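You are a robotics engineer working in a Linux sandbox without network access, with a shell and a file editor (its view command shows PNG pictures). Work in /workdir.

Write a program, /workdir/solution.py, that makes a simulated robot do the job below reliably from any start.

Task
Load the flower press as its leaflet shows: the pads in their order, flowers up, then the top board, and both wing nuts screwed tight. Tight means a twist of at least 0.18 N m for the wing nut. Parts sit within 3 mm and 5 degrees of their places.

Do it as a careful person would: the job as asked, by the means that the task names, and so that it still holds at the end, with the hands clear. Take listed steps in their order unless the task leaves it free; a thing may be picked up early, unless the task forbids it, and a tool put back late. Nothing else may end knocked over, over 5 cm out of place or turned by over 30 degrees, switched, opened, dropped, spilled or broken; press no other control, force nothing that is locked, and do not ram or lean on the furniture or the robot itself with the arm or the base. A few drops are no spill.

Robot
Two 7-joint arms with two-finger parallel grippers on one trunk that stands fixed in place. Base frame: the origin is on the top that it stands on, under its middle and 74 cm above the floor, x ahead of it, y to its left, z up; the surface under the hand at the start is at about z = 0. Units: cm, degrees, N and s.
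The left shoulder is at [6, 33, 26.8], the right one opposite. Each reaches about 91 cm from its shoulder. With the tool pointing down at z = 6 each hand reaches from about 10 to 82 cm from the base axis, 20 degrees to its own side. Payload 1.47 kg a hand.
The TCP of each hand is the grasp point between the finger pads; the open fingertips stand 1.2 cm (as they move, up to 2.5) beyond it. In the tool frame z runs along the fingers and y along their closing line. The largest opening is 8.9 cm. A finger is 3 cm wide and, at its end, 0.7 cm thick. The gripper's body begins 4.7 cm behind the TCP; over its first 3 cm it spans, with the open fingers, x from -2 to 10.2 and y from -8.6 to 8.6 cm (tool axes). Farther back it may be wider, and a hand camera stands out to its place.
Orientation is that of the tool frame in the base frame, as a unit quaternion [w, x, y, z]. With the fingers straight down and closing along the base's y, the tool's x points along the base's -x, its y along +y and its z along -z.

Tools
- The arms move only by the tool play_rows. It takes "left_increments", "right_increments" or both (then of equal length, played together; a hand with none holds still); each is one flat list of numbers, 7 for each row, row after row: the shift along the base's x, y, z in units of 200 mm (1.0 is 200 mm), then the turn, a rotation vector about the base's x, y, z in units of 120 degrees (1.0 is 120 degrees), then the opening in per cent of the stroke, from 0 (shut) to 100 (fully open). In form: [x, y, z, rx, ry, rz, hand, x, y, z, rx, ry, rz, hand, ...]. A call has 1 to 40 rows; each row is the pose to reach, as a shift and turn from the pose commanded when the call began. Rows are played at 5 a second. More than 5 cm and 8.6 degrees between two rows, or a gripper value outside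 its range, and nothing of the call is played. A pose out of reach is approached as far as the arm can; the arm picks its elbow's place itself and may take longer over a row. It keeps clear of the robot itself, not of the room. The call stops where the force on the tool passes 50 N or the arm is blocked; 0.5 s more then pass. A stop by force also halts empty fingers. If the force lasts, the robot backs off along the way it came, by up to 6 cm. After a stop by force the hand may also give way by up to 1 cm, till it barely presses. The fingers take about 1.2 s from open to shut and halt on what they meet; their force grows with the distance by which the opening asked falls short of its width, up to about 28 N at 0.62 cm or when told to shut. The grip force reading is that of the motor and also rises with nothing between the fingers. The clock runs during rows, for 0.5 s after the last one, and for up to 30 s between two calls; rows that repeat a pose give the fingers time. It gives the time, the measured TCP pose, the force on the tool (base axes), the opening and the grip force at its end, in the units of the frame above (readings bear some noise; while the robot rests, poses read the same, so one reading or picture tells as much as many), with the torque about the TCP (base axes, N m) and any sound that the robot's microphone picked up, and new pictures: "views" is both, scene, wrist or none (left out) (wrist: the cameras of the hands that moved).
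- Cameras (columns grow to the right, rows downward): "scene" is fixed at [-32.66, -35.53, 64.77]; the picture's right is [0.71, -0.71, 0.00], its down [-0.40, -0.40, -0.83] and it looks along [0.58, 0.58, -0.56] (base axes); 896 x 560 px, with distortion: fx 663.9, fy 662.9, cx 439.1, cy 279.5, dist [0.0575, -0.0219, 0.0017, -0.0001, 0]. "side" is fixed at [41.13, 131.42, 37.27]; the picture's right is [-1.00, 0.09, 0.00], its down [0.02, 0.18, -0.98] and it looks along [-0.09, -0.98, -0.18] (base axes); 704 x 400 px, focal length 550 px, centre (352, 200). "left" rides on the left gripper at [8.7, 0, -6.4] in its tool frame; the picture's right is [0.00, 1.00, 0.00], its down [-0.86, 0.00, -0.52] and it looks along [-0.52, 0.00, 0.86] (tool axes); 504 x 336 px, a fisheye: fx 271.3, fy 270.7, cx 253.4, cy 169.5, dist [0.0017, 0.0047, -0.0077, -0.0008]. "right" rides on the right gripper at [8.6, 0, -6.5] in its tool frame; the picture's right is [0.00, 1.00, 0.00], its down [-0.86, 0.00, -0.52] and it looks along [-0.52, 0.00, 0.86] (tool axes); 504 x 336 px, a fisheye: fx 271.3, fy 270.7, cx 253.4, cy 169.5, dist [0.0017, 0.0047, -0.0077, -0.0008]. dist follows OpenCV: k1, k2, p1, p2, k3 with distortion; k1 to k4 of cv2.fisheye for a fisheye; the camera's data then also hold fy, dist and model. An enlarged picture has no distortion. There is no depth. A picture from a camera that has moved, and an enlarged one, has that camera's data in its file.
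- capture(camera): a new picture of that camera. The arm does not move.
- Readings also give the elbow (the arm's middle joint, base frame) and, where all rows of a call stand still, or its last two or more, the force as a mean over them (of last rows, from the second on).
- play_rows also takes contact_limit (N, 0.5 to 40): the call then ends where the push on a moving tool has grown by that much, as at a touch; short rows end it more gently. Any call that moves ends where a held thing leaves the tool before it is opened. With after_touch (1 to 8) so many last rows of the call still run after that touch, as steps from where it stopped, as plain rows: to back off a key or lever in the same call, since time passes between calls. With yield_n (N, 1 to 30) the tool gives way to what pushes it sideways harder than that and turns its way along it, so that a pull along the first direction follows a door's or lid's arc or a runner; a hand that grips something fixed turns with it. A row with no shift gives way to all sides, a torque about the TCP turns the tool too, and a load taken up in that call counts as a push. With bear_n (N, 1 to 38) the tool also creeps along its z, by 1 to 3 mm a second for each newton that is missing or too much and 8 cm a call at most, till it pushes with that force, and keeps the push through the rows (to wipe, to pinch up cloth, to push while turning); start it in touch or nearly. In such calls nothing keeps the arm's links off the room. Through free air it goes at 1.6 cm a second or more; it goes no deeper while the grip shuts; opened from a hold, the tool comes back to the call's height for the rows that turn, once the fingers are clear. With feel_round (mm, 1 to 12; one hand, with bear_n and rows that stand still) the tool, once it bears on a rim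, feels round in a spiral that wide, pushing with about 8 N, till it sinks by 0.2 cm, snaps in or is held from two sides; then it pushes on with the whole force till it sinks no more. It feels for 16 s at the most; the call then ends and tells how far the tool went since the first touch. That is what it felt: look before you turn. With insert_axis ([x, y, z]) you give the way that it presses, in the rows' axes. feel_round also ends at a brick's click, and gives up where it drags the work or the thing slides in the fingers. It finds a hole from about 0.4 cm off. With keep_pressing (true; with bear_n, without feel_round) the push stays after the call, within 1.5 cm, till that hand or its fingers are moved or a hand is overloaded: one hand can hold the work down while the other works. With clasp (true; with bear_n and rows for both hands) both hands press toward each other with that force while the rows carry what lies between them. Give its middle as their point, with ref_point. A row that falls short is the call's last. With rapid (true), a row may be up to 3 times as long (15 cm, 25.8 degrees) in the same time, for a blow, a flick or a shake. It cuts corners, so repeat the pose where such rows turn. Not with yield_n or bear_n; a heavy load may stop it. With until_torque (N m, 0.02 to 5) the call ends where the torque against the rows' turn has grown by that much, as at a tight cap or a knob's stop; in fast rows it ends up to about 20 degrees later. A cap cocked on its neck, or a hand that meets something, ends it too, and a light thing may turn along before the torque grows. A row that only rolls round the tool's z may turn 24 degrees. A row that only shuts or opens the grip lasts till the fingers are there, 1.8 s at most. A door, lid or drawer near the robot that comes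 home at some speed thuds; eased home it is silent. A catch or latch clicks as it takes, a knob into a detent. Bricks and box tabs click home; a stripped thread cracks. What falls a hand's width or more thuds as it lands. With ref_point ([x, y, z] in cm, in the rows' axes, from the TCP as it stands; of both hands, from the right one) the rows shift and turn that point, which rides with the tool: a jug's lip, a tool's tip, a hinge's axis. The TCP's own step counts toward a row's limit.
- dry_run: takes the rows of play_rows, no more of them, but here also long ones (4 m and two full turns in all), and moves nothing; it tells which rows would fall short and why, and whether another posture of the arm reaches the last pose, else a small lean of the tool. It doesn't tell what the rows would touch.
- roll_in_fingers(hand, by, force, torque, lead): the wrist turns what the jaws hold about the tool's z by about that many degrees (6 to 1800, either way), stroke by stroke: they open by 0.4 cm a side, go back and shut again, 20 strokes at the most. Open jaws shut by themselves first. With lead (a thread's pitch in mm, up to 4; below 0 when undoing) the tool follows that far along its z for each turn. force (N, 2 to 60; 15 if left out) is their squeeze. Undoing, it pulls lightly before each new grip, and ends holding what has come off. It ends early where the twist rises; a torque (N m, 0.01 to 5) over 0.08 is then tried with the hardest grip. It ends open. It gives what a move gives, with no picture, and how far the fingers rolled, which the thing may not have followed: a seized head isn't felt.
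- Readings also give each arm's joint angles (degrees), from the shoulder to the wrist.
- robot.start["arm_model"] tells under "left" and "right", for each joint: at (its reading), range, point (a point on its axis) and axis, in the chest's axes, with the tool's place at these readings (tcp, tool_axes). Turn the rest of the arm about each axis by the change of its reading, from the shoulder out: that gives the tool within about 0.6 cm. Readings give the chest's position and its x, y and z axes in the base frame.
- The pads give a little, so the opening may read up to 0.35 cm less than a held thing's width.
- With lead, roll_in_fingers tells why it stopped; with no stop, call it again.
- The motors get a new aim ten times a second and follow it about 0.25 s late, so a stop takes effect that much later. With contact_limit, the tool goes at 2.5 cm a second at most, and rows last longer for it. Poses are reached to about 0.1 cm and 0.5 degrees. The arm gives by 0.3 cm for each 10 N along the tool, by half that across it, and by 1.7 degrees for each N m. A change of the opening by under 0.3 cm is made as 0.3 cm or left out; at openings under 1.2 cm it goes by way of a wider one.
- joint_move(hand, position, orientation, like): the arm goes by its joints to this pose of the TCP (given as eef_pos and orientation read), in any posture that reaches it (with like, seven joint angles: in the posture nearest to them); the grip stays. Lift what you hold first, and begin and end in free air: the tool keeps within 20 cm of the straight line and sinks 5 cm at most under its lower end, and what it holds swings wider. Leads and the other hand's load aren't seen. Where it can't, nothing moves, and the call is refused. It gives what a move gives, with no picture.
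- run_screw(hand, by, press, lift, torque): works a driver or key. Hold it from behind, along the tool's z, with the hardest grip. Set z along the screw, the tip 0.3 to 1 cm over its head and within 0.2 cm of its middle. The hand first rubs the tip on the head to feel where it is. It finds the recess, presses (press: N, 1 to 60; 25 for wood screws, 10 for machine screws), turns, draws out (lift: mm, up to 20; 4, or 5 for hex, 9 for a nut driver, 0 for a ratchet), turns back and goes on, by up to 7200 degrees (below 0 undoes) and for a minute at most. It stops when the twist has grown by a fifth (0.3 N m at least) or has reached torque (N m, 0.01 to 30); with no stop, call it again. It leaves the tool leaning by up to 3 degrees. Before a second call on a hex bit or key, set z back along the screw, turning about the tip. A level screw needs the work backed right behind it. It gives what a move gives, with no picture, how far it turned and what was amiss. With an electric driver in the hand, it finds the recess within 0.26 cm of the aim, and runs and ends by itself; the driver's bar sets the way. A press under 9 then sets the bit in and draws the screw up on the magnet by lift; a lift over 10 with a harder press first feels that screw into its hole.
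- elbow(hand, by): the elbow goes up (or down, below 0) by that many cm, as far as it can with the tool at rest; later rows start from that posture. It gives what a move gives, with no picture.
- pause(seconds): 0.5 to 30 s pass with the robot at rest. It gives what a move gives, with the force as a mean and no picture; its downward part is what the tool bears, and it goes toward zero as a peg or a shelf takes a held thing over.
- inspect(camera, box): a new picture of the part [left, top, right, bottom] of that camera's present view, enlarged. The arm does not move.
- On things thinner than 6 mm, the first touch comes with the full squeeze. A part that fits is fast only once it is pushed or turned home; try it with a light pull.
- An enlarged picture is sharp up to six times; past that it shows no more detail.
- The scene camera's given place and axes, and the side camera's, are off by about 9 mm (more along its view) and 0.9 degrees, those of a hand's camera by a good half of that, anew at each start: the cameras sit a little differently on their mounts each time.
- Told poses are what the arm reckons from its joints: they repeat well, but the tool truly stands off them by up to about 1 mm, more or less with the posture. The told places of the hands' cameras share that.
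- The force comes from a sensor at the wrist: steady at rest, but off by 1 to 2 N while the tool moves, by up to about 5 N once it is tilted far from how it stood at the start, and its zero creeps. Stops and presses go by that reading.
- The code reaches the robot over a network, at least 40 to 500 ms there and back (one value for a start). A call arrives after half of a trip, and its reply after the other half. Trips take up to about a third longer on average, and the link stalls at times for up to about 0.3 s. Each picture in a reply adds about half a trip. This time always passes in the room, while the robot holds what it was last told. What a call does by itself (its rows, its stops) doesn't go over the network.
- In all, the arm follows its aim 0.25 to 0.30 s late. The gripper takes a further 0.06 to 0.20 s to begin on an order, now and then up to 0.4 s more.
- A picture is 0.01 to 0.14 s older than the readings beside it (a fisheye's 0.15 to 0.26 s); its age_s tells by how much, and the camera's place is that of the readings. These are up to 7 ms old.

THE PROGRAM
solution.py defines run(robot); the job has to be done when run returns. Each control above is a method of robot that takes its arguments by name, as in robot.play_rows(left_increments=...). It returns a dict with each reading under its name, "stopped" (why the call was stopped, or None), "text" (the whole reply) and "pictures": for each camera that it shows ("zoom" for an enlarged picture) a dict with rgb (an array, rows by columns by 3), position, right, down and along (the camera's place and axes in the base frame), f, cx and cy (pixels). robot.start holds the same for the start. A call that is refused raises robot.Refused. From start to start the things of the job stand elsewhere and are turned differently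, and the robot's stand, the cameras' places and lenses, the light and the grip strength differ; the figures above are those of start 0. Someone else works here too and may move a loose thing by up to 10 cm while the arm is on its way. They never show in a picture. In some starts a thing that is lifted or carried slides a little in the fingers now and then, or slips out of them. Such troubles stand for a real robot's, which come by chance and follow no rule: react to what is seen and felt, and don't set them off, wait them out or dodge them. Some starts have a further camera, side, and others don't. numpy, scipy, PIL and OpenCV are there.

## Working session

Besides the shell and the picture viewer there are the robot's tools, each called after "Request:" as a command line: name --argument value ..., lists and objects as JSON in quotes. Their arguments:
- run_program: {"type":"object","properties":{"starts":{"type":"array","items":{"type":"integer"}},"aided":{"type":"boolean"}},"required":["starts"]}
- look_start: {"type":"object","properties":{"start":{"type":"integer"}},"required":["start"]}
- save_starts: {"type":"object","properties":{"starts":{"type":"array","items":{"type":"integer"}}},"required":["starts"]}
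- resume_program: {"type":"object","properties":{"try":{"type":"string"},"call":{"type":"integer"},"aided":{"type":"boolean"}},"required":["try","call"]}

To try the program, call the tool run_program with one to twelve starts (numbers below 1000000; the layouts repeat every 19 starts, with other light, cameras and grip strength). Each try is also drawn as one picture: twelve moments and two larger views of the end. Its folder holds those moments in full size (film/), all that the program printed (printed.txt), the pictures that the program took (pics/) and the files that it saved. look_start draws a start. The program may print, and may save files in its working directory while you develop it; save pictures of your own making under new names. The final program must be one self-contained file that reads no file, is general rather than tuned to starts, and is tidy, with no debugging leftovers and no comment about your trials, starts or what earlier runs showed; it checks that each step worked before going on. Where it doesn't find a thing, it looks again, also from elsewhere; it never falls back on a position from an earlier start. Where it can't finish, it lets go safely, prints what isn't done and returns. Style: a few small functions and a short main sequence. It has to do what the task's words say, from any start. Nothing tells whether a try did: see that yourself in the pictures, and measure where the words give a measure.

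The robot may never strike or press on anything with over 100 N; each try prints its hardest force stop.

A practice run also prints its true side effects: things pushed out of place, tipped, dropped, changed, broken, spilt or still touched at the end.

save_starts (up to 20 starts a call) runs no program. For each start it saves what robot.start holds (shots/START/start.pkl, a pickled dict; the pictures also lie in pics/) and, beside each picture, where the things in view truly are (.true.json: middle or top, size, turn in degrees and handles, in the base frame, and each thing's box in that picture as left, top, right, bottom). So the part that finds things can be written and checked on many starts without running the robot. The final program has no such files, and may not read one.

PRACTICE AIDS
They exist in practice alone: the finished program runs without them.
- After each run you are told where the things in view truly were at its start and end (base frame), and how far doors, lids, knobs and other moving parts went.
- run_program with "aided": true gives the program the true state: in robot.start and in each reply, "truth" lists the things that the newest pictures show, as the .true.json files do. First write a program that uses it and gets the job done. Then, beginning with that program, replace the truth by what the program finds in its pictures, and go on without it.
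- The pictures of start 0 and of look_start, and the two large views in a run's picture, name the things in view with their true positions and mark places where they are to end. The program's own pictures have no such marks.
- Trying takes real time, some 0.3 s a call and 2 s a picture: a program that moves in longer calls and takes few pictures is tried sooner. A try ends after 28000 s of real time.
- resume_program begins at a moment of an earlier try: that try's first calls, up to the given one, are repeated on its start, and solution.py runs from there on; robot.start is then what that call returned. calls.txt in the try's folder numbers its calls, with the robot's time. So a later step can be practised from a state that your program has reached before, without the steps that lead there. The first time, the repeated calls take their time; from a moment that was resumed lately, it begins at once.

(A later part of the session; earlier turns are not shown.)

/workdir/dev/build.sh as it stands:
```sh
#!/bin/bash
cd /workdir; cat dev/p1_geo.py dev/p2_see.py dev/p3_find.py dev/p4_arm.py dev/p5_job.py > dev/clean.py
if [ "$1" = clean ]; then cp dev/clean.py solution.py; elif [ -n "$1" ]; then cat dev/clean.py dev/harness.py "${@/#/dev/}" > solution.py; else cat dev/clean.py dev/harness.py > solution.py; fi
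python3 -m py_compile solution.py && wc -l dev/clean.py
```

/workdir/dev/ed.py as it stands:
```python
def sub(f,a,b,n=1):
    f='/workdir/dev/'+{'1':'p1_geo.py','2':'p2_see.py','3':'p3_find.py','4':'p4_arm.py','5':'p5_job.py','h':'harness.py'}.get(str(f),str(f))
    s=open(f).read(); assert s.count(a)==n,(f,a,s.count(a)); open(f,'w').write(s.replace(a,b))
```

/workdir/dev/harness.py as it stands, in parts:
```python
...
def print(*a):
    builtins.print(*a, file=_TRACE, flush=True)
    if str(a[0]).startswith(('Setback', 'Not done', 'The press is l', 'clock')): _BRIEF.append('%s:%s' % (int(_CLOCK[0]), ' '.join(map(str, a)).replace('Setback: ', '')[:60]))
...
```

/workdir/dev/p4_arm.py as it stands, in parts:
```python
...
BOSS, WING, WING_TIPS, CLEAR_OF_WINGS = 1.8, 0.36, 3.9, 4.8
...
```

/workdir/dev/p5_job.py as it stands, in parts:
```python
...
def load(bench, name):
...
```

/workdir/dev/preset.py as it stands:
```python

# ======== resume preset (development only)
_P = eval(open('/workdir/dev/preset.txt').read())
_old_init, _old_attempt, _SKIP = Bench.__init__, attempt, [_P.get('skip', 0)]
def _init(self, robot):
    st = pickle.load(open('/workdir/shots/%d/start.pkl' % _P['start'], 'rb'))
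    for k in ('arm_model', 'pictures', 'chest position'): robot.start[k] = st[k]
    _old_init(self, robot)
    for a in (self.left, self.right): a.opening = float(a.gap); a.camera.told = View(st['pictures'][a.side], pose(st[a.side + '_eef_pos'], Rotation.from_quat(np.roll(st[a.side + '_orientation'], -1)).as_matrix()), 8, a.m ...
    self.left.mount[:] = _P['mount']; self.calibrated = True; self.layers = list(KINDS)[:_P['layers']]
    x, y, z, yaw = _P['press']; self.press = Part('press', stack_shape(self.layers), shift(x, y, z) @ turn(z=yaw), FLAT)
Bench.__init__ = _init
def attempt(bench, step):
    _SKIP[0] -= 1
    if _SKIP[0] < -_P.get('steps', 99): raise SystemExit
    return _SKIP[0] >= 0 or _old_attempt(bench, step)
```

```bash
cd /workdir/dev; cat p2_see.py p3_find.py; cat harness.py
```

```text
# ---------------------------------------------------------------- seeing

MOUNT = np.array([0.3, 0.3, 0.3, 0.5, 0.5, 0.5])
Match = namedtuple("Match", "view part points pixels normals weights")


class View:
    """A picture of a hand camera. The mount is that camera's measured offset, in the tool's axes."""

    def __init__(self, picture, tool, gap, mount):
        self.lens, self.tool, self.mount, self.fingers = picture, tool, mount, finger_shape(gap)
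        self.image = cv2.GaussianBlur(np.float32(picture["rgb"]), (0, 0), 0.7)
        axes = Rotation.from_matrix(np.array([picture[k] for k in ("right", "down", "along")]).T)
        self.told = inv(tool) @ pose(picture["position"], axes.as_matrix())

    @property
    def eye(self):
        return carry(self.tool, self.told[:3, 3] + self.mount[:3])

    def project(self, points):
        lens = self.lens
        local = (points - self.eye) @ (self.tool @ turn(*self.mount[3:]) @ self.told)[:3, :3]
        scale = 1 / np.maximum(local[..., 2], 1e-3)
        if lens.get("model") == "fisheye":
            off = norm(local[..., :2], axis=-1) + 1e-9
            angle = np.arctan2(off, local[..., 2])
            scale = angle * np.polyval([*lens["dist"][::-1], 1], np.minimum(angle, 1.2) ** 2) / off
        return local[..., :2] * scale[..., None] * [lens["f"], lens.get("fy", lens["f"])] + [lens["cx"], lens["cy"]]

    def shows(self, points, parts=()):
        pixels = self.project(points)
        shown = ((pixels > 3) & (pixels < np.array(self.image.shape[1::-1]) - 4)).all(-1)
        for part in (Part("fingers", self.fingers, self.tool), *parts):
            shown[shown] = part.entry(self.eye, points[shown]) == 1
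        return shown

    def sample(self, pixels):
        return cv2.remap(self.image, np.float32(pixels), None, cv2.INTER_LINEAR, borderMode=cv2.BORDER_REPLICATE)

    def colours(self, points):
        return self.sample(self.project(points).reshape(-1, points.shape[-2], 2)).reshape(points.shape)

    def onto(self, points, z):
        """Where the lines of sight through the points meet the level z."""
        rays = points - self.eye
        return self.eye + rays * (z - self.eye[2]) / rays[..., 2:]


def match(view, part, reach, others=()):
    """Looks for a step in colour across each edge of the part, within reach (cm) of where it should be."""
    points, directions = part.shape.outline(part.pose, view.eye)
    shown = view.shows(carry(part.pose, points), [other for other in others if other is not part])
    points, directions = points[shown], directions[shown]
    if len(points) < 8:
        return Match(view, part, points[:0], np.zeros((0, 2)), np.zeros((0, 2)), np.zeros(0))
    pixels = view.project(carry(part.pose, points))
    along = view.project(carry(part.pose, points + 0.01 * directions)) - pixels
    along /= norm(along, axis=1, keepdims=True) + 1e-12
    normals = along[:, ::-1] * [1, -1]
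    reach = max(1.5, reach * view.lens["f"] / norm(part.pose[:3, 3] - view.eye))
    steps = np.arange(-round(reach) * 2 - 4, round(reach) * 2 + 5) / 2
    lines = pixels[:, None] + steps[:, None] * normals[:, None]
    profile = sum(view.sample(lines + k * along[:, None]) for k in (-1, 0, 1)) / 3
    slope = norm(profile[:, 2:] - profile[:, :-2], axis=2)
    left, middle, right = slope[:, :-2], slope[:, 1:-1], slope[:, 2:]
    peaks = np.sqrt(middle) * (middle > left) * (middle >= right) * np.exp(-(steps[2:-2] / reach) ** 2)
    best = np.arange(len(points)), peaks.argmax(1)
    fine = (right - left)[best] / np.maximum((2 * middle - left - right)[best], 1e-6) / 4
    found = pixels + (steps[2:-2][best[1]] + np.clip(fine, -0.25, 0.25))[:, None] * normals
    return Match(view, part, points, found, normals, np.clip(middle[best] / 8 - 0.3, 0, 1) * (peaks[best] > 0))


def misses(m):
    return ((m.pixels - m.view.project(carry(m.part.pose, m.points))) * m.normals).sum(1)


def solve(matches, priors, tolerance, mount=None):
    """Moves the parts, and the camera's mount if it is given, so that their edges meet the matches."""
    slots = {part: slice(6 * i, 6 * i + 6) for i, part in enumerate(priors)}
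    stiffness = 1 / np.r_[np.ravel([part.spread for part in priors]), MOUNT if mount is not None else MOUNT * 1e-6] ** 2
    for _ in range(4):
        offsets = [twist(inv(prior) @ part.pose) for part, prior in priors.items()]
        H, g = np.diag(stiffness), -stiffness * np.r_[np.ravel(offsets), np.zeros(6) if mount is None else mount]
        for m in matches:
            world, error = carry(m.part.pose, m.points), misses(m)
            moved = m.view.project(world[:, None] + 0.01 * np.eye(3)) - m.view.project(world)[:, None]
            rate = 100 * (moved * m.normals[:, None]).sum(2)
            J = np.zeros((len(error), len(g)))
            for slot, T, origin, sign in ((slots.get(m.part), m.part.pose, m.part.pose[:3, 3], 1),
                                          (slice(-6, None), m.view.tool, m.view.eye, -1)):
                if slot:
                    J[:, slot] = sign * np.c_[rate @ T[:3, :3], np.radians(np.cross(world - origin, rate)) @ T[:3, :3]]
            scale = np.maximum(0.6, tolerance * norm(rate, axis=1))
            weights = m.weights / (1 + (error / scale) ** 2) ** 2 / scale ** 2 / 4
            H, g = H + J.T @ (weights[:, None] * J), g + J.T @ (weights * error)
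        step = np.linalg.solve(H, g)
        for part, slot in slots.items():
            part.pose = part.pose @ pose(step[slot][:3]) @ turn(*step[slot][3:])
        if mount is not None:
            mount += step[-6:]


def fit(parts, views, reach=0.6, others=(), mount=None):
    """Fits the parts to the views and returns the share of their edges that was found."""
    priors = {part: part.pose for part in parts}
    for near in reach * np.array([1, 0.7, 0.45, 0.25, 0.12]):
        matches = [match(view, part, near, [*parts, *others]) for view in views for part in parts]
        solve(matches, priors, near / 2, mount)
    found = np.concatenate([m.weights * (abs(misses(m)) < max(1, m.view.lens["f"] / 500)) for m in matches])
    return found.sum() / max(len(found), 40)


def ranked(options):
    return sorted(options, key=itemgetter(0), reverse=True)


def search(view, shape, poses, radius, cell, keep):
    """Slides the shape, in each of the poses, over the view as seen from above; returns the best places."""
    centre, span = poses[0][:3, 3], round(radius / cell)
    margin = round(norm(shape.edges[:, 0], axis=1).max() * 1.6 / cell)
    axis = np.arange(-span - margin, span + margin + 1) * cell
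    floor = centre + grid(axis, axis, [0])[:, :, 0]
    image, shown = view.colours(floor), view.shows(floor)
    dx, dy = (cv2.Sobel(image, -1, *order) / 8 for order in ((0, 1), (1, 0)))
    responses = []
    for angle in np.radians(np.arange(0, 180, 15)):
        across = norm(dy * np.cos(angle) - dx * np.sin(angle), axis=2)
        along = norm(dx * np.cos(angle) + dy * np.sin(angle), axis=2)
        sharp = np.clip((across - 2 * along - 1) / 8, 0, 1)
        sharp = cv2.GaussianBlur(cv2.dilate(np.float32(sharp), np.ones((3, 3))), (0, 0), 0.7)
        responses.append(np.where(shown, sharp, np.float32(0.35)))
    found = []
    for T in poses:
        points, directions = shape.outline(T, view.eye)
        a, b = (view.onto(carry(T, points + k * directions), centre[2])[:, :2] for k in (0, 0.01))
        cells = np.clip(np.round((a - centre[:2]) / cell).astype(int) + margin, 0, 2 * margin)
        bins = np.round(heading((b - a).T) / 15).astype(int) % 12
        score = sum(responses[k][i:i + 2 * span + 1, j:j + 2 * span + 1] for k, (i, j) in zip(bins, cells)) / len(a)
        for i, j in np.argwhere((score == cv2.dilate(score, np.ones((15, 15)))) & (score > 0.4)):
            found.append((score[i, j], shift((i - span) * cell, (j - span) * cell) @ T))
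    return ranked(found)[:keep]



# ---------------------------------------------------------------- finding the parts

CELL = 0.2
FLOOR = grid(np.arange(2, 52, CELL), np.arange(-36, 62, CELL), [0])[:, :, 0]
FACE = Shape(1.0).marking(rectangle(LENGTH, WIDTH), 0)
FACE.marking(rectangle(LENGTH, WIDTH)[[1, 2]], 0).marking(rectangle(LENGTH, WIDTH)[[3, 0]], 0)
SLABS = {name: stack_shape([name]) for name in KINDS}
NUT = nut_shape()
BOLT = Shape(0.15).prism(circle(0.4), -1.6, -0.25, rims=False).marking(circle(0.3), 0)


def lookup(chart, points):
    """The values of a chart over FLOOR under the points."""
    cells = np.round((points[..., :2] - FLOOR[0, 0, :2]) / CELL).astype(int)
    return chart[np.clip(cells[..., 0], 0, chart.shape[0] - 1), np.clip(cells[..., 1], 0, chart.shape[1] - 1)]


def widen(chart, by):
    size = 2 * round(by / CELL) + 1
    return cv2.dilate(np.float32(chart), cv2.getStructuringElement(cv2.MORPH_ELLIPSE, (size, size)))


def height_chart(parts):
    heights, sky = np.zeros(FLOOR.shape[:2]), np.array([0, 0, 1e5])
    for part in parts:
        near = norm(FLOOR[..., :2] - part.pose[:2, 3], axis=2) < LENGTH * 0.7
        heights[near] = np.maximum(heights[near], sky[2] * (1 - part.entry(sky, FLOOR[near])))
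    return heights


def find_ground(views):
    """The level of the table and of the green craft board, as a chart over FLOOR."""
    floor = FLOOR + [0, 0, MAT_HEIGHT]
    layers = [np.where(view.shows(floor)[..., None], view.colours(floor), np.nan) for view in views]
    red, green, blue = np.moveaxis(np.ma.median(np.ma.masked_invalid(layers), 0).filled(0), -1, 0)
    mask = np.uint8((green > 1.18 * red) & (green > blue) & (blue > 0.55 * green))
    _, labels, stats, _ = cv2.connectedComponentsWithStats(cv2.morphologyEx(mask, cv2.MORPH_OPEN, np.ones((3, 3))))
    cells = np.argwhere((labels > 0) & (stats[labels, cv2.CC_STAT_AREA] > 12 / CELL ** 2))
    need(len(cells), "the craft board is not in sight")
    corners = cv2.boxPoints(cv2.minAreaRect(np.int32(cells[:, ::-1])))
    return cv2.fillConvexPoly(np.zeros_like(mask), np.int32(corners * 16), 1, shift=4) * MAT_HEIGHT


def lay_flat(part, ground, tolerance):
    """Holds the part to the ground in later fits, if that bears it level and it lies about so."""
    level = shift(*part.pose[:2, 3], lookup(ground, part.points).max()) @ turn(z=heading(part.pose[:, 0]))
    borne = lookup(ground, level[:2, 3] + circle(1.5)).min() == level[2, 3]
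    flat = borne and abs(carry(level, part.shape.edges[:, 0]) - part.points).max() < tolerance
    if flat:
        part.pose, part.spread = level, FLAT
    return flat


def identify(views, face, others=()):
    """Tells by its colours which slab has its upper face at this pose: (misfit, name, pose)."""
    spots = (grid([-8.4, -6.7, 6.7, 8.4], [-2, -1.3, 1.3, 2]), grid([-5.5, -3, -1, 1], [-2.1, 2.1]),
             circle(0.75, 3.4), circle(0.75, -3.4))
    colours = []
    for spot in spots:
        points = carry(face, np.c_[spot.reshape(-1, 2), np.full(spot.size // 2, 0.05)])
        seen = np.concatenate([view.colours(points)[view.shows(points, others)] for view in views])
        colours.append(np.median(seen, 0) if len(seen) else [np.nan] * 3)
    options = []
    for (name, kind), way in product(KINDS.items(), (1, -1)):
        expected = np.array([kind.body, kind.face, *[kind.petal, kind.face][::way]])
        ratios = np.ma.masked_invalid(np.log((np.array(colours) + 50) / (expected + 50)))
        misfit = ratios.std() + ratios.mask.mean() / 3 if ratios.count() else 1
        options.append((misfit, name, face @ turn(z=90 - 90 * way) @ shift(z=-kind.thickness)))
    return min(options, key=itemgetter(0))


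def find_faces(view, level=1.6):
    """Poses of what looks like a slab's upper face, about flat and near this level."""
    centre = pose(view.onto(carry(view.tool, [7, 0, 0]), level))
    faces = []
    for score, T in search(view, FACE, [centre @ turn(z=a) for a in range(0, 180, 3)], 28, CELL, 300):
        if score > 0.76 and all(apart(T, other) > 4 for other in faces):
            faces.append(T)
    return faces


def appraise(views, face, spread=LOOSE):
    """Names and fits the slab with this upper face: (merit, part)."""
    for reach in (0.8, 0.5):
        misfit, name, T = identify(views, face)
        part = Part(name, SLABS[name], T, spread)
        share = fit([part], views, reach)
        face = part.pose @ shift(z=KINDS[name].thickness)
    return share - 2 * misfit, part


def refit(part, views, others=()):
    """Fits a slab or stack, if need be from several poses near its own; returns the share of its edges found."""
    best, nudges = (-1, None), product((0, -0.6, 0.6), (0, -6, 6))
    ray = (part.middle - views[0].eye) / norm(part.middle - views[0].eye)
    if part.spread is HELD:
        starts = [part.pose @ shift(x) for x in sorted(range(-7, 8), key=abs)]
    elif part.spread is FLAT:
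        starts = [part.pose @ shift(y=step) @ turn(z=angle / 2) for step, angle in nudges]
    else:
        starts = [pose(step * ray) @ part.pose @ turn(x=angle) for step, angle in nudges]
    for part.pose in starts:
        fit([part], views, 0.8, others)
        best = max(best, (fit([part], views, 0.3, others), part.pose), key=itemgetter(0))
        if best[0] > (0.72 if part.spread is LOOSE else 0.85):
            break
    share, part.pose = best
    return share


def settle(part, views, ground, others=()):
    """Fits a slab or stack, flat on the ground unless it clearly lies otherwise; returns the share of edges found."""
    start, part.spread = part.pose, LOOSE
    share = refit(part, views, others)
    options = [] if lay_flat(part, ground, 0.5) else [(share - 0.15, part.pose, LOOSE)]
    for part.pose in (start, part.pose):
        if lay_flat(part, ground, 0.7):
            options.append((refit(part, views, others), part.pose, FLAT))
    _, part.pose, part.spread = ranked(options)[0]
    return fit([part], views, 0.3, others)


def calibrate(views, mount, ground):
    """Finds the camera's offset from the slabs that the views show, and from the levels that they lie on."""
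    parts, matches = {}, []
    for merit, part, view in ranked((*appraise([v], face, LYING), v) for v in views for face in find_faces(v)):
        first = parts.get(part.name, part)
        if merit > 0.35 and apart(first.pose, part.pose) < 2.5:
            parts[part.name], m = first, match(view, part, 0.2)
            way = np.sign(first.pose[:3, 0] @ part.pose[:3, 0])
            matches.append(m._replace(part=first, points=m.points * [way, way, 1]))
    need(len(parts) > 2, "too few parts are in sight")
    for tolerance in (1, 0.3, 0.1):
        solve(matches, {part: part.pose for part in parts.values()}, tolerance, mount)
    need(sum(lay_flat(part, ground, 2.5) for part in parts.values()) > 1, "too few parts lie flat")
    for tolerance in (1, 0.3):
        solve(matches, {part: part.pose for part in parts.values()}, tolerance, mount)
    return fit(list(parts.values()), views, 0.3, mount=mount)


def find_slabs(views, levels):
    """The best candidate for each kind of slab, by name."""
    faces, slabs = [], {}
    for view, level in product(views, levels):
        faces += [T for T in find_faces(view, level) if all(apart(T, other) > 0.5 for other in faces)]
    for merit, part in ranked(appraise(views, face) for face in faces):
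        if merit > 0.2 and part.name not in slabs and refit(part, views, list(slabs.values())) > 0.5:
            slabs[part.name] = part
    return slabs


def find_nut_spots(views, parts, levels):
    """Places above the levels where the views agree on a small thing yellower than its surroundings, best first."""
    points = FLOOR + (np.nan_to_num(levels) + 0.7)[..., None] * [0, 0, 1]
    shown = np.array([view.shows(points, parts) for view in views]) & np.isfinite(levels)
    red, green, blue = np.moveaxis([view.colours(points) + 10 for view in views], -1, 0)
    yellow = np.maximum(100 * np.log((red + green) / blue), 20)
    usual = np.max([median_filter(yellow, size) for size in ((1, 45, 1), (1, 1, 45))], 0)
    brass = shown * np.clip((yellow - 20 - usual) / 30, 0, 1)
    near, far = (cv2.GaussianBlur(brass.sum(0) / (shown.sum(0) + 0.5), (0, 0), r / CELL) for r in (0.7, 2.5))
    votes = np.float32(near - 1.5 * far)
    peaks = (votes == widen(votes, 1.5)) & (votes > 0.05)
    return points[peaks][np.argsort(-votes[peaks])]


def rest_on(nut, view, levels, tolerance=0.7):
    """Size tells distance only roughly: slides the nut along the line of sight onto a level that is near."""
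    rise = min(np.array(levels) - nut.points[:, 2].min(), key=abs)
    if abs(rise) < tolerance:
        nut.pose = pose(view.onto(nut.middle, nut.middle[2] + rise) - nut.middle) @ nut.pose


def locate(part, view, poses, radius, others=(), keep=6):
    """Puts a small part where it fits best within the radius of the poses; returns the share of its edges found."""
    best = (0, part.pose)
    for _, part.pose in search(view, part.shape, poses, radius, 0.07, keep):
        fit([part], [view], 0.35, others)
        best = max(best, (fit([part], [view], 0.12, others), part.pose), key=itemgetter(0))
    share, part.pose = best
    return share


def turned_about(T):
    return [T @ turn(z=angle) for angle in (0, -4, 4)]


def find_nut(view, spot, ground, others):
    """The nut near this spot, however it lies, or None."""
    upright = [turn(z=a) for a in range(0, 180, 6)]
    tipped = [turn(z=a) @ turn(y=b) @ turn(z=c) for a, b, c in
              product(range(0, 360, 20), range(20, 160, 20), range(0, 180, 22))]
    found = [(0.62, None)]
    for turns in (upright, tipped):
        nut = Part("wing nut", NUT, pose(spot))
        found.append((locate(nut, view, [pose(spot) @ T @ shift(z=-1) for T in turns], 1.6, others, 10), nut))
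        rest_on(nut, view, lookup(ground, nut.points))
        if found[-1][0] > 0.66:
            break
    return ranked(found)[0][1]


# ======== development harness (not part of the final program)
import pickle, time, inspect as _inspect
np.set_printoptions(precision=2, suppress=True, linewidth=220)
_LOG, _TRUTH, _CLOCK = [], {}, [0]
import builtins
_TRACE, _BRIEF = open('trace.txt', 'w'), []
def print(*a):
    builtins.print(*a, file=_TRACE, flush=True)
    if str(a[0]).startswith(('Setback', 'Not done', 'The press is l', 'clock')): _BRIEF.append('%s:%s' % (int(_CLOCK[0]), ' '.join(map(str, a)).replace('Setback: ', '')[:60]))
def _where():
    return '<'.join(f.function for f in _inspect.stack()[2:7] if f.function not in ('call', 'glide', 'swing', '_call', '<genexpr>', '_wrapped', '<lambda>', 'attempt', 'run', '_run'))
_old_call = Arm.call
def _call(self, name, **k):
    r = _old_call(self, name, **k)
    s = self.side; _CLOCK[0] = r.get('clock', _CLOCK[0])
    if _CLOCK[0] > 1700: raise SystemExit('clock cap')
    nuts = [t for t in r.get('truth') or [] if t['name'] == 'wing nut']
    for t in r.get('truth') or []: _TRUTH[t['name']] = t
    if nuts: _TRUTH['nuts'] = nuts
    if name in ('capture', 'inspect'):
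        _LOG.append(dict(tag=_where(), cam=s, pic=list(r['pictures'].values())[0], tool=self.tool, gap=self.gap, mount=self.mount.copy(), truth=r.get('truth'), clock=_CLOCK[0]))
        print('   . %s pic %d %s' % (_CLOCK[0], len(_LOG) - 1, _where()))
    elif name != 'pause':
        q = r[s + '_orientation']; T = pose(r[s + '_eef_pos'], Rotation.from_quat(np.roll(q, -1)).as_matrix())
        extra = [l[:150] for l in r['text'].split('\n') if l and not l.startswith(('left_', 'right_', 'clock', 'chest', 'stopped', 'truth', 'hardest', 'stops so')) and 'joints allow' not in l]
        print('   . %s %s %s %s yaw %.0f lean %.0f F %s Mz %.2f gap %.2f J %s %s %s' % (_CLOCK[0], s[0], _where(), np.array(r[s + '_eef_pos']), heading(T[:, 1]) + 90, 180 - tilt(T), np.array(r[s + '_wrist_force']), r[s + '_moment'][2], r[s + '_finger_gap'], np.round(r[s + '_joint angles']).astype(int), (r['stopped'] or '')[11:75], extra or ''))
    return r
Arm.call = _call
def _err(p):
    if p.shape is NUT:
        c = carry(p.pose, [0, 0, 1.1]); ts = _TRUTH.get('nuts')
        t = min(ts, key=lambda t: norm(c - t['centre'])) if ts else None
    else:
        t = _TRUTH.get(BASE if p.name == 'press' else p.name); c = carry(p.pose, [0, 0, 4 if p.name in ('press', BASE) else KINDS[p.name].thickness / 2])
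    return '%s %s y%.0f t%.0f%s%s' % (p.name[:6], c, heading(p.pose[:, 0]), tilt(p.pose), ' F' * (p.spread is FLAT), '' if t is None else ' err %s y%.1f t%d' % (c - t['centre'], wrap(2 * (heading(p.pose[:, 0]) - t['yaw'])) / 2, t['tilt']))
def _wrap(owner, name, after):
    old = owner[name] if isinstance(owner, dict) else getattr(owner, name)
    def _wrapped(*a, **k):
        t = time.process_time(); r = old(*a, **k); text = after(r, *a, **k)
        if text: print('%s %s [%.1fs] %s' % (_CLOCK[0], name, time.process_time() - t, text))
        return r
    owner.__setitem__(name, _wrapped) if isinstance(owner, dict) else setattr(owner, name, _wrapped)
_G = globals()
_wrap(Bench, 'survey', lambda r, b: 'mount %s layers %d\n      ' % (b.left.mount, len(b.layers)) + '\n      '.join(_err(p) for p in b.parts()))
_wrap(Bench, 'look_again', lambda r, b, p: _err(p))
_wrap(Bench, 'appraise_press', lambda r, b, v, l, T: r[0] and '%d %.2f %s' % (len(l), r[0], _err(r[1])))
_wrap(Bench, 'plan', lambda r, b, p, *a: p.name + (' none' if r is None else ' %s grasp %s w%.1f goal %s y%.0f t%.0f' % (r[0].side, twist(r[1].pose @ turn(x=180)), r[1].width, r[2][:3, 3], heading(r[2][:, 0]), tilt(r[2]))))
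_wrap(_G, 'calibrate', lambda r, *a: '%.2f' % r)
_wrap(_G, 'find_nut', lambda r, v, s, *a: '%s -> %s' % (s, r and _err(r)))
_wrap(_G, 'thread_slab', lambda r, b, s, g: '%s grip %s press %s' % (r, twist(g @ turn(x=180) @ turn(z=180 * (g[0, 0] < 0))), _err(b.press)))
_wrap(_G, 'thread_nut', lambda r, b, n, g, s: '%s bolt-seat %s' % (r, n.pose[:2, 3] - s[:2, 3]))
for _n in ('set_out_base', 'load', 'start_nut', 'tighten'): _wrap(_G, _n, lambda r, b, **k: '==> %s %s' % (r, k))
_wrap(_G, 'locate', lambda r, p, v, *a: _inspect.stack()[2].function == 'thread_nut' and '%s %.2f in tool %s' % (p.name, r, twist(inv(v.tool @ shift(z=2.68) @ turn(x=180)) @ p.pose @ turn(z=180 * (p.pose[:, 0] @ v.tool[:, 0] < 0)))))
_run = run
def run(robot):
    try: _run(robot)
    except SystemExit: print('Not done: clock cap')
    finally:
        pickle.dump(_LOG, open('log.pkl', 'wb')); print('clock', _CLOCK[0], 'cpu %.0f' % time.process_time()); builtins.print(' | '.join(_BRIEF[:5] + ['...'] * (len(_BRIEF) > 8) + _BRIEF[5:][-3:]))
```

```bash
cd /workdir; sed -n 70,100p runs/015_start50/calls.txt | cut -c1-200; python3 -c "
import pickle
for r in ('015_start50','015_start48','015_start49'):
    L=pickle.load(open('runs/%s/log.pkl'%r,'rb')); print(r, list(L[-1]['mount']))
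"; grep -n -i "setback" runs/015_start48/trace.txt runs/015_start49/trace.txt | head
```

```text
70 123.9 s joint_move
71 125.0 s pause
72 125.1 s capture
73 129.2 s play_rows
74 131.0 s play_rows
75 132.5 s play_rows
76 133.9 s play_rows
77 135.6 s joint_move
78 137.0 s joint_move
79 141.6 s play_rows
80 142.9 s play_rows
81 144.5 s play_rows
82 145.8 s play_rows
83 146.9 s play_rows
84 147.8 s play_rows
85 149.5 s joint_move
86 151.3 s joint_move
87 152.4 s pause
88 152.6 s capture
89 155.1 s joint_move
90 156.2 s pause
91 156.4 s capture
92 158.3 s joint_move
93 160.0 s joint_move
94 161.1 s pause
95 161.2 s capture
96 165.3 s joint_move
97 166.4 s pause
98 166.5 s capture
99 169.4 s joint_move
100 170.5 s pause
015_start50 [np.float64(-0.15709705034379598), np.float64(-0.06954283213112743), np.float64(-0.022213145935662166), np.float64(-0.1133533367047616), np.float64(0.2607299237128018), np.float64(0.13196652773687523)]
015_start48 [np.float64(-0.6471732488282018), np.float64(0.04272741319971783), np.float64(1.067274134819956), np.float64(-0.05882652959164495), np.float64(0.21213778967278835), np.float64(-0.07448277070275117)]
015_start49 [np.float64(0.08048563406637832), np.float64(-0.21653348435513667), np.float64(0.36509940111589284), np.float64(0.05088874239850433), np.float64(-0.15065140439420763), np.float64(-0.6100136859671018)]
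runs/015_start48/trace.txt:195:Setback: the top board does not go over the bolts
runs/015_start49/trace.txt:91:Setback: the hand met something over the buttercup pad
runs/015_start49/trace.txt:243:Setback: the top board does not go over the bolts
```

```bash
cd /workdir/dev; python3 - <<'E'
from ed import sub
sub(5, "if self.held and self.held[0].gap > WING / 2:", "if self.held and self.held[0].gap > self.held[0].opening + WING / 2:")
E
cat > preset.txt <<'E'
{'start': 50, 'layers': 1, 'press': (34.1, -16.8, 0, 3), 'skip': 1, 'steps': 1, 'mount': [-0.157097, -0.0695428, -0.0222131, -0.11335, 0.26073, 0.131967]}
E
./build.sh preset.py; sed -n 185,200p ../runs/015_start48/trace.txt | cut -c1-220; grep -n " 29[0-9]\.\| 30[0-9]\." ../runs/015_start48/calls.txt | head -20
```

```text
1189 dev/clean.py
   . 340.2 pic 29 look<thread_slab<load
   . 343.1 l move<thread_slab [ 31.75 -15.13  11.49] yaw 196 lean 0 F [ 0.   0.  -1.3] Mz 0.00 gap 5.60 J [  60   22    3  108   -2   50 -101]  
   . 345.4 l feel<thread_slab [ 31.71 -15.16  10.14] yaw 196 lean 0 F [-0.7  0.9  0.3] Mz -0.01 gap 5.60 J [  59   23    3  109   -2   48 -100] row 6 (left hand): the force on the tool changed by as much as w 
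345.4 thread_slab [0.4s] False grip [-0.05  0.    2.25  0.09  0.09  0.14] press press [ 31.74 -15.14   4.  ] y16 t0 F err [ 0.04 -0.14  0.  ] y-0.6 t0
   . 346.8 l move<rise<thread_slab [ 31.68 -15.12  11.53] yaw 196 lean 0 F [-0.1 -0.1 -1.4] Mz 0.00 gap 5.60 J [  59   22    3  108   -2   50 -100]  
   . 348.4 l travel<thread_slab<load [29.31 -6.99 11.56] yaw 196 lean 0 F [-0.4 -0.3 -1. ] Mz 0.00 gap 5.60 J [  56    8    4  128   -1   45 -103]  
   . 349.9 pic 30 look<thread_slab<load
   . 352.8 l move<thread_slab [ 31.68 -15.19  11.52] yaw 196 lean 0 F [-0.1 -0.1 -0.8] Mz 0.01 gap 5.60 J [  57   22    5  108   -2   50 -100]  
   . 355.0 l feel<thread_slab [ 31.71 -15.19  10.15] yaw 196 lean 0 F [-0.3 -0.1 -1.2] Mz 0.01 gap 5.60 J [  59   23    3  109   -2   49 -101] row 6 (left hand): the force on the tool changed by as much as w 
355.0 thread_slab [0.4s] False grip [-0.07 -0.02  2.25  0.11  0.17  0.09] press press [ 31.76 -15.15   4.  ] y16 t0 F err [ 0.16 -0.15  0.  ] y-0.7 t0
Setback: the top board does not go over the bolts
   . 358.1 l travel<put<let_go [35.89  2.17 10.16] yaw -56 lean 4 F [ 0.1  0.  -1.2] Mz 0.00 gap 5.60 J [ 50   6  -3 132  -3  46  -7]  
   . 362.5 l feel<put<let_go [35.89  2.18  2.93] yaw -56 lean 4 F [-0.8  0.   0.7] Mz 0.02 gap 5.60 J [ 47  15   0 134  -5  34  -6] row 17 (left hand): the force on the tool changed by as much as  
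   . 364.1 l grip<release<put<let_go [35.91  2.18  2.93] yaw -56 lean 4 F [-0.3 -0.3 -0.3] Mz 0.00 gap 7.36 J [ 47  15   0 134  -5  34  -6]  
   . 366.1 l move<rise<release<put [35.95  2.21 14.01] yaw -56 lean 4 F [-0.1  0.1 -0.3] Mz -0.01 gap 7.36 J [ 46   2   1 130  -4  52  -7]  
   . 367.7 l grip<release<let_go [35.89  2.26 14.  ] yaw -56 lean 4 F [ 0.2  0.  -0.4] Mz -0.01 gap 8.88 J [ 46   1   1 130  -4  52  -7]  
135:135 290.3 s joint_move
136:136 292.6 s joint_move
137:137 294.1 s pause
138:138 294.5 s capture
139:139 296.6 s play_rows
140:140 300.7 s play_rows
141:141 302.4 s play_rows
142:142 304.0 s play_rows
143:143 305.4 s joint_move
144:144 306.8 s pause
145:145 307.3 s capture
```

Request:
resume_program --try "015_start50" --call 84 --aided true

```text
start 50: the program ran to its end; ended at 329 s after 107 calls; force stops 0; side effects: none; picture: runs/017_start50/film.png
truly, at the start (base frame, cm): press base middle [13.1, 18.4, 4.6], turned -11.0 degrees; buttercup pad middle [32.8, 9.0, 1.3], turned -1.0 degrees; cornflower pad middle [33.4, 36.0, 1.3], turned -1.0 degrees; dog rose pad middle [33.0, 18.0, 1.3], turned -1.0 degrees; plain pad middle [33.2, 27.0, 1.3], turned -1.0 degrees; top board middle [33.7, -3.1, 1.4], turned 7.0 degrees; wing nut middle [18.5, 10.0, 1.9], turned 36.0 degrees; wing nut middle [17.6, -9.0, 1.1], turned 57.0 degrees; leaflet middle [55.4, 17.9, 13.3], turned -90.0 degrees; craft board middle [28.1, 18.5, 0.4], turned -91.0 degrees; welcome sign middle [61.7, -21.4, 2.5], turned -90.0 degrees
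truly, at the end (base frame, cm): press base middle [34.1, -16.8, 4.0], turned 2.0 degrees; buttercup pad middle [34.1, -16.8, 2.1], turned 2.0 degrees; cornflower pad middle [33.4, 36.0, 1.3], turned -1.0 degrees; dog rose pad middle [33.0, 18.0, 1.3], turned -1.0 degrees; plain pad middle [33.2, 27.0, 1.3], turned -1.0 degrees; top board middle [33.7, -3.1, 1.4], turned 8.0 degrees; wing nut middle [18.5, 10.0, 1.9], turned 36.0 degrees; wing nut middle [17.6, -9.0, 1.1], turned 57.0 degrees; welcome sign middle [61.7, -21.4, 2.5], turned -90.0 degrees; craft board middle [28.1, 18.5, 0.4], turned -91.0 degrees; ironing basket middle [51.7, -51.1, 4.5], turned 0.0 degrees; leaflet middle [55.4, 17.9, 13.3], turned -90.0 degrees
184:play_rows was refused: 100.11261261261261 is not a number fr | 328:Not done: clock cap | 328:clock 328.4 cpu 36
```

```bash
cd /workdir; cut -c1-240 runs/017_start50/trace.txt
```

```text
   . 148.7 r travel<rest<survey [ 51.5  -33.07  49.81] yaw -0 lean 10 F [0.  0.  0.2] Mz 0.01 gap 8.89 J [ 4 -5 -3 80 -1 95  0]  
   . 150.4 l travel<travel<survey [29.45 26.45 21.47] yaw 1 lean 12 F [-0.1  0.  -0.3] Mz 0.00 gap 8.89 J [ 10 -60   0 166   6  64  10]  
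   . 152.5 l travel<travel<survey [26.04 44.01 26.02] yaw 0 lean 25 F [ 0.1 -0.2 -0.3] Mz 0.02 gap 8.89 J [-47 -75   1 166  20  72 -50]  
   . 153.6 pic 0 look<survey
   . 155.9 l travel<travel<survey [25.01 31.02 26.07] yaw 0 lean 14 F [ 0.   0.1 -0.4] Mz 0.00 gap 8.89 J [  8 -79   0 164  -2  81   9]  
   . 157.8 l travel<travel<survey [23.99 17.97 25.99] yaw 0 lean 25 F [ 0.1 -0.1 -0.4] Mz 0.02 gap 8.89 J [ 58 -69   2 164 -20  72  63]  
   . 158.9 pic 1 look<survey
   . 160.8 l travel<travel<survey [24.01  2.95 26.  ] yaw 0 lean 24 F [ 0.  -0.1 -0.2] Mz 0.01 gap 8.89 J [ 69 -32   3 145 -25  61  83]  
   . 162.4 l travel<travel<survey [ 23.97 -12.05  26.01] yaw -0 lean 25 F [ 0.  -0.2 -0.4] Mz 0.02 gap 8.89 J [ 76  -2   2 118 -28  62  91]  
   . 163.5 pic 2 look<survey
   . 167.3 l travel<survey [28.03  0.03 25.98] yaw -90 lean 20 F [-0.2 -0.1 -0.4] Mz 0.01 gap 8.89 J [ 51 -27   0 142  16  50 -48]  
   . 168.4 pic 3 look<survey
   . 171.2 l travel<survey [27.04 20.06 26.05] yaw 200 lean 15 F [-0.5  0.1 -0.3] Mz 0.00 gap 8.89 J [  21  -37    0  143   10   85 -140]  
   . 172.3 pic 4 look<survey
172.3 appraise_press [0.4s] 1 0.86 press [ 34.12 -16.89   4.  ] y3 t0 F err [ 0.02 -0.09  0.  ] y-0.5 t0
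   . 182.9 l travel<look_at<find_nuts<survey [16.5   9.12 13.23] yaw 200 lean 0 F [-0.1 -0.1 -0.4] Mz 0.00 gap 8.89 J [ 66 -36   0 165   0  51 -94]  
   . 184.0 pic 5 look<look_at<find_nuts<survey
184.0 find_nut [0.3s] [18.4  9.8  1.3] -> wing n [18.53  9.96  1.93] y36 t2 err [ 0.03 -0.04  0.03] y0.2 t0
184.0 survey [9.2s] mount [-0.16 -0.07 -0.02 -0.11  0.26  0.13] layers 1
      press [ 34.12 -16.89   4.  ] y3 t0 F err [ 0.02 -0.09  0.  ] y-0.5 t0
      top bo [33.75 -3.25  1.45] y7 t0 err [ 0.05 -0.15  0.05] y0.0 t0
      plain  [33.26 26.85  1.25] y-1 t0 err [ 0.06 -0.15 -0.05] y-0.2 t0
      dog ro [33.07 17.85  1.28] y-1 t0 err [ 0.07 -0.15 -0.02] y-0.2 t0
      cornfl [33.45 35.86  1.24] y-1 t0 err [ 0.05 -0.14 -0.06] y-0.2 t0
      butter [ 33.51 -10.03   0.54] y10 t1 err [ 0.11 -0.13  0.04] y0.2 t0
      wing n [18.53  9.96  1.93] y36 t2 err [ 0.03 -0.04  0.03] y0.2 t0
184.0 plan [0.1s] buttercup pad none
184.0 plan [0.2s] buttercup pad none
184.0 plan [0.1s] buttercup pad left grasp [  0.01   0.03   3.54  -0.59   0.05 -10.19] w0.0 goal [ 29.51 -10.03   0.09] y10 t1
Setback: play_rows was refused: 100.11261261261261 is not a number from 0 to 100
   . 186.4 l grip<release<let_go [16.52  9.11 13.26] yaw 200 lean 0 F [ 0.  -0.2 -0.4] Mz 0.00 gap 8.89 J [ 66 -36   0 165   0  51 -94]  
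   . 187.5 l move<rise<release<let_go [16.54  9.16 16.33] yaw 200 lean 0 F [ 0.   0.  -0.4] Mz 0.00 gap 8.89 J [ 66 -40   0 162   0  58 -94]  
   . 188.3 r grip<release<let_go [ 51.51 -33.05  49.8 ] yaw -0 lean 10 F [ 0.  -0.1  0.1] Mz 0.01 gap 8.89 J [ 4 -5 -3 80 -1 95  0]  
   . 191.2 l travel<survey [24.09 40.96 25.96] yaw 10 lean 27 F [ 0.  -0.4 -0.6] Mz 0.03 gap 8.89 J [-36 -93  -1 172  11  78 -26]  
   . 192.3 pic 6 look<survey
   . 194.8 l travel<travel<survey [24.27 29.   25.95] yaw 22 lean 12 F [ 0.  -0.1 -0.7] Mz 0.01 gap 8.89 J [ 24 -73   1 161  -9  84  46]  
   . 196.7 l travel<travel<survey [24.46 17.   26.  ] yaw 30 lean 30 F [ 0.  -0.4 -0.4] Mz 0.03 gap 8.89 J [ 65 -50   3 155 -28  80 103]  
   . 197.8 pic 7 look<survey
   . 200.0 l travel<survey [ 24.69 -10.85  26.  ] yaw 11 lean 24 F [ 0.1 -0.4 -0.4] Mz 0.03 gap 8.89 J [ 74  -1   4 115 -26  67 100]  
   . 201.1 pic 8 look<survey
   . 204.9 l travel<survey [26.56  1.82 26.05] yaw -88 lean 18 F [-0.2 -0.1 -0.5] Mz 0.01 gap 8.89 J [ 51 -31   0 145  14  52 -44]  
   . 206.1 pic 9 look<survey
   . 208.6 l travel<survey [26.98 23.11 26.04] yaw 226 lean 13 F [-0.1 -0.4 -0.5] Mz -0.01 gap 8.89 J [  12  -45    1  148   12   84 -124]  
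   . 209.7 pic 10 look<survey
209.7 appraise_press [2.2s] 1 0.82 press [ 34.13 -16.89   4.  ] y3 t0 F err [ 0.03 -0.09 -0.  ] y-0.4 t0
   . 222.4 l travel<look_at<find_nuts<survey [16.99  8.35 13.31] yaw 226 lean 0 F [-0.2 -0.3 -0.3] Mz -0.01 gap 8.89 J [ 65 -33   1 164   0  50 -68]  
   . 223.6 pic 11 look<look_at<find_nuts<survey
223.6 find_nut [0.3s] [18.4  9.8  1.3] -> wing n [18.47  9.95  1.93] y36 t2 err [-0.03 -0.05  0.03] y0.1 t0
   . 225.0 l move<rise<look_at<find_nuts [16.99  8.36 13.99] yaw 226 lean 0 F [-0.1 -0.3 -0.4] Mz -0.01 gap 8.89 J [ 65 -35   1 163   0  52 -68]  
   . 227.4 l travel<look_at<find_nuts<survey [ 16.43 -10.41  13.32] yaw 226 lean 0 F [-0.2 -0.1 -0.4] Mz 0.00 gap 8.89 J [ 72   3   4 130   0  47 -57]  
   . 228.5 pic 12 look<look_at<find_nuts<survey
228.5 find_nut [0.3s] [17.8 -9.   1.3] -> wing n [17.62 -9.05  1.13] y57 t2 err [ 0.02 -0.05  0.03] y0.2 t0
228.5 survey [11.6s] mount [-0.16 -0.07 -0.02 -0.11  0.26  0.13] layers 1
      press [ 34.13 -16.89   4.  ] y3 t0 F err [ 0.03 -0.09 -0.  ] y-0.4 t0
      top bo [33.75 -3.26  1.4 ] y7 t0 err [ 0.05 -0.16 -0.  ] y0.0 t0
      plain  [33.26 26.87  1.23] y-1 t1 err [ 0.06 -0.13 -0.07] y-0.2 t0
      cornfl [33.44 35.88  1.21] y-1 t0 err [ 0.04 -0.12 -0.09] y-0.3 t0
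      dog ro [33.08 17.89  1.26] y-1 t1 err [ 0.08 -0.11 -0.04] y-0.1 t0
      butter [ 33.53 -10.05   0.52] y10 t1 err [ 0.13 -0.15  0.02] y0.2 t0
      wing n [18.47  9.95  1.93] y36 t2 err [-0.03 -0.05  0.03] y0.1 t0
      wing n [17.62 -9.05  1.13] y57 t2 err [ 0.02 -0.05  0.03] y0.2 t0
228.5 plan [0.1s] buttercup pad none
228.5 plan [0.2s] buttercup pad none
228.5 plan [0.1s] buttercup pad left grasp [ -0.01   0.05   3.54  -1.04  -0.28 -10.15] w0.0 goal [ 29.52 -10.04   0.07] y10 t1
   . 231.5 l move<rise<approach<drag [ 16.34 -10.43  13.98] yaw 226 lean 0 F [-0.1 -0.1 -0.4] Mz -0.01 gap 8.89 J [ 72   2   4 130   0  48 -57]  
   . 233.6 l grip<approach<drag<relocate [ 16.4  -10.49  13.95] yaw 226 lean 0 F [ 0.  -0.1 -0.4] Mz 0.00 gap 0.00 J [ 72   2   4 130   0  48 -57]  
   . 236.7 l travel<approach<drag<relocate [ 33.55 -10.08  13.99] yaw -0 lean 0 F [ 0.1  0.  -0.5] Mz 0.00 gap 0.00 J [ 60  14  -2 115   1  51  56]  
   . 237.8 pic 13 look<look_again<approach<drag
237.8 look_again [0.1s] butter [ 33.49 -10.05   0.45] y10 t0 F err [ 0.09 -0.15 -0.05] y0.1 t0
   . 241.7 l feel<approach<drag<relocate [33.45 -9.93  6.51] yaw -0 lean 1 F [-0.1 -0.3 -0.3] Mz 0.00 gap 0.00 J [ 56  20   2 120   0  39  57]  
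   . 244.0 l feel<drag<relocate<set_aside [33.43 -9.97  3.39] yaw -0 lean 1 F [0.2 0.1 0.2] Mz -0.01 gap 0.00 J [ 56  24   2 120   0  35  58] row 8 (left hand): the force on the tool changed by as much as w 
   . 246.7 l drag<relocate<set_aside<load [ 29.62 -10.05   3.39] yaw -0 lean 0 F [ 1.4 -0.2  3.1] Mz 0.00 gap 0.00 J [ 59  22   2 124  -2  34  62]  
   . 248.4 l grip<release<drag<relocate [ 29.55 -10.15   3.46] yaw -0 lean 0 F [-0.3 -1.   4.7] Mz -0.02 gap 1.80 J [ 59  22   2 124  -2  34  62]  
   . 250.0 l move<rise<release<drag [29.51 -9.97 13.82] yaw -0 lean 0 F [ 0.  -0.1 -0.5] Mz 0.00 gap 1.80 J [ 58  10   3 120  -1  50  62]  
250.0 load [1.0s] ==> False {'name': 'buttercup pad'}
   . 251.6 l travel<travel<travel<survey [28.71  3.18 16.83] yaw 2 lean 5 F [-0.1 -0.4 -0.6] Mz 0.00 gap 1.80 J [ 53 -18   0 147  -2  46  57]  
   . 253.1 l travel<travel<travel<survey [27.94 16.33 19.95] yaw 4 lean 11 F [ 0.4 -0.4 -0.3] Mz 0.01 gap 1.80 J [ 36 -50   1 164   0  55  42]  
   . 254.6 l travel<travel<travel<survey [27.07 29.45 23.03] yaw 5 lean 17 F [ 0.1 -0.5 -0.4] Mz 0.01 gap 1.80 J [  5 -77   0 170   4  71  10]  
   . 256.3 l travel<travel<travel<survey [26.26 42.59 26.06] yaw 6 lean 23 F [ 0.1 -0.4 -0.7] Mz 0.02 gap 1.80 J [-38 -78   0 167  13  72 -34]  
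   . 257.5 pic 14 look<survey
   . 260.1 l travel<survey [23.57 21.15 26.04] yaw -16 lean 26 F [ 0.  -0.3 -0.5] Mz 0.02 gap 1.80 J [ 47 -87   1 170 -12  74  32]  
   . 261.3 pic 15 look<survey
   . 263.2 l travel<travel<survey [22.92  5.87 25.99] yaw 1 lean 20 F [-0.1 -0.5 -0.7] Mz 0.02 gap 1.80 J [ 67 -39   3 149 -19  63  78]  
   . 264.8 l travel<travel<survey [22.34 -9.39 25.98] yaw 17 lean 22 F [ 0.2  0.  -0.4] Mz 0.01 gap 1.80 J [ 78  -3   2 117 -24  70 105]  
   . 265.9 pic 16 look<survey
   . 270.1 l travel<survey [29.42 -3.57 25.96] yaw 260 lean 16 F [-0.2 -0.1 -0.6] Mz -0.01 gap 1.80 J [ 52 -16   0 132  15  54 -55]  
   . 271.2 pic 17 look<survey
   . 274.2 l travel<survey [26.78 22.4  25.95] yaw 184 lean 10 F [ 0.1 -0.3 -0.6] Mz -0.02 gap 1.80 J [  22  -41    0  145    5   85 -154]  
   . 275.3 pic 18 look<survey
275.3 appraise_press [2.6s] 1 0.85 press [ 34.11 -16.89   4.  ] y3 t0 F err [ 0.01 -0.09 -0.  ] y-0.4 t0
   . 288.5 l travel<look_at<find_nuts<survey [16.39  9.67 13.29] yaw 184 lean 0 F [ 0.   0.  -0.4] Mz -0.01 gap 1.80 J [  66  -37    0  166    0   52 -110]  
   . 289.6 pic 19 look<look_at<find_nuts<survey
289.6 find_nut [0.4s] [18.4  9.8  1.3] -> wing n [18.55  9.95  1.93] y37 t2 err [ 0.05 -0.05  0.03] y0.7 t0
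   . 291.1 l move<rise<look_at<find_nuts [16.37  9.7  13.98] yaw 184 lean 0 F [ 0.1 -0.2 -0.7] Mz -0.01 gap 1.80 J [  66  -38    0  165    0   53 -110]  
   . 293.5 l travel<look_at<find_nuts<survey [15.63 -8.88 13.29] yaw 184 lean 0 F [-0.1 -0.2 -0.4] Mz 0.00 gap 1.80 J [ 73   0   4 134   0  46 -99]  
   . 294.6 pic 20 look<look_at<find_nuts<survey
294.6 find_nut [0.4s] [17.6 -8.8  1.3] -> wing n [17.72 -9.04  1.12] y57 t1 err [ 0.12 -0.04  0.02] y0.3 t0
294.6 survey [12.5s] mount [-0.16 -0.07 -0.02 -0.11  0.26  0.13] layers 1
      press [ 34.11 -16.89   4.  ] y3 t0 F err [ 0.01 -0.09 -0.  ] y-0.4 t0
      top bo [33.74 -3.25  1.41] y7 t0 err [ 0.04 -0.15  0.01] y0.1 t0
      plain  [33.25 26.87  1.21] y-1 t0 err [ 0.05 -0.13 -0.09] y-0.2 t0
      cornfl [33.44 35.88  1.19] y-1 t0 err [ 0.04 -0.12 -0.11] y-0.3 t0
      dog ro [33.07 17.89  1.26] y-1 t1 err [ 0.07 -0.11 -0.04] y-0.2 t0
      butter [29.68 -9.42  0.51] y8 t1 err [ 0.08 -0.12  0.01] y0.5 t0
      wing n [18.55  9.95  1.93] y37 t2 err [ 0.05 -0.05  0.03] y0.7 t0
      wing n [17.72 -9.04  1.12] y57 t1 err [ 0.12 -0.04  0.02] y0.3 t0
294.6 plan [0.2s] buttercup pad left grasp [-6.5   0.    2.28 -0.    0.    0.  ] w5.6 goal [ 34.11 -16.89   1.6 ] y3 t0
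   . 297.1 l move<rise<approach<pick [15.56 -8.94 13.98] yaw 184 lean 0 F [-0.1 -0.1 -0.6] Mz 0.00 gap 1.80 J [ 73  -1   4 133   0  47 -99]  
   . 298.8 l grip<approach<pick<load [15.56 -8.95 13.98] yaw 184 lean 0 F [-0.1 -0.1 -0.7] Mz -0.01 gap 6.95 J [ 73  -1   4 133   0  47 -99]  
   . 303.0 l travel<approach<pick<load [ 23.25 -10.34  13.94] yaw 7 lean 0 F [-0.1 -0.1 -0.4] Mz -0.01 gap 6.95 J [ 68   6   0 125   0  49  76]  
   . 304.2 pic 21 look<look_again<approach<pick
304.2 look_again [0.1s] butter [29.67 -9.49  0.45] y7 t0 F err [ 0.07 -0.19 -0.05] y0.3 t0
   . 308.7 l feel<approach<pick<load [ 23.22 -10.3    5.28] yaw 7 lean 0 F [-0.2 -0.2 -0.4] Mz -0.01 gap 6.95 J [ 67  16   1 129   0  35  76]  
   . 310.6 l feel<pick<load [ 23.19 -10.31   2.21] yaw 7 lean 0 F [ 0.1 -0.1 -0.4] Mz 0.00 gap 6.95 J [ 67  20   1 130  -1  30  76]  
   . 312.1 l grip<close_on<pick<load [ 23.19 -10.32   2.23] yaw 7 lean 0 F [ 0.1 -0.5  0.1] Mz -0.01 gap 5.63 J [ 67  20   1 130  -1  30  76]  
   . 313.5 l move<pick<load [ 23.24 -10.31  11.62] yaw 7 lean 0 F [-0.1  0.1 -0.9] Mz -0.01 gap 5.63 J [ 66   8   2 127   0  45  76]  
   . 314.6 l travel<thread_slab [27.27 -8.68 11.59] yaw 3 lean 0 F [ 0.  -0.4 -0.7] Mz -0.01 gap 5.63 J [ 62   8   0 126   0  45  66]  
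   . 315.7 pic 22 look<thread_slab<load
   . 317.6 l move<thread_slab [ 27.57 -17.06  11.39] yaw 2 lean 0 F [-0.1 -0.1 -0.6] Mz -0.01 gap 5.63 J [ 65  22   2 108  -1  50  69]  
   . 318.5 l move<lower_onto<thread_slab [ 27.58 -17.04  10.67] yaw 2 lean 0 F [-0.1 -0.1 -0.6] Mz 0.00 gap 5.63 J [ 65  22   2 108  -1  49  69]  
   . 323.2 l feel<lower_onto<thread_slab [ 27.63 -17.16   3.85] yaw 2 lean 0 F [-0.1  0.3  0.5] Mz -0.02 gap 5.63 J [ 64  30   2 110  -2  40  70] row 19 (left hand): the force on the tool changed by as much as  
323.2 thread_slab [0.3s] True grip [-6.54  0.19  2.17  0.06  0.34 -0.5 ] press press [ 34.15 -16.94   4.  ] y3 t0 F err [ 0.05 -0.14 -0.  ] y0.6 t0
   . 324.4 l grip<release<load [ 27.59 -17.1    3.84] yaw 2 lean 0 F [ 0.  -0.2 -0.4] Mz -0.01 gap 7.44 J [ 64  30   2 110  -2  40  70]  
   . 326.1 l move<rise<release<load [ 27.63 -17.05  14.02] yaw 2 lean 0 F [-0.1 -0.2 -0.7] Mz -0.01 gap 7.44 J [ 64  20   3 107  -1  54  69]  
   . 327.3 l travel<look_at<check_press<load [ 36.15 -16.91  17.02] yaw 2 lean 0 F [ 0.1 -0.3 -0.6] Mz -0.01 gap 7.44 J [58 25  1 94  0 62 61]  
   . 328.4 pic 23 look<look_at<check_press<load
328.4 appraise_press [0.1s] 2 0.95 press [ 34.12 -16.95   4.  ] y2 t0 F err [ 0.02 -0.15  0.  ] y0.4 t0
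328.4 load [0.9s] ==> True {'name': 'buttercup pad'}
Not done: clock cap
clock 328.4 cpu 36
```

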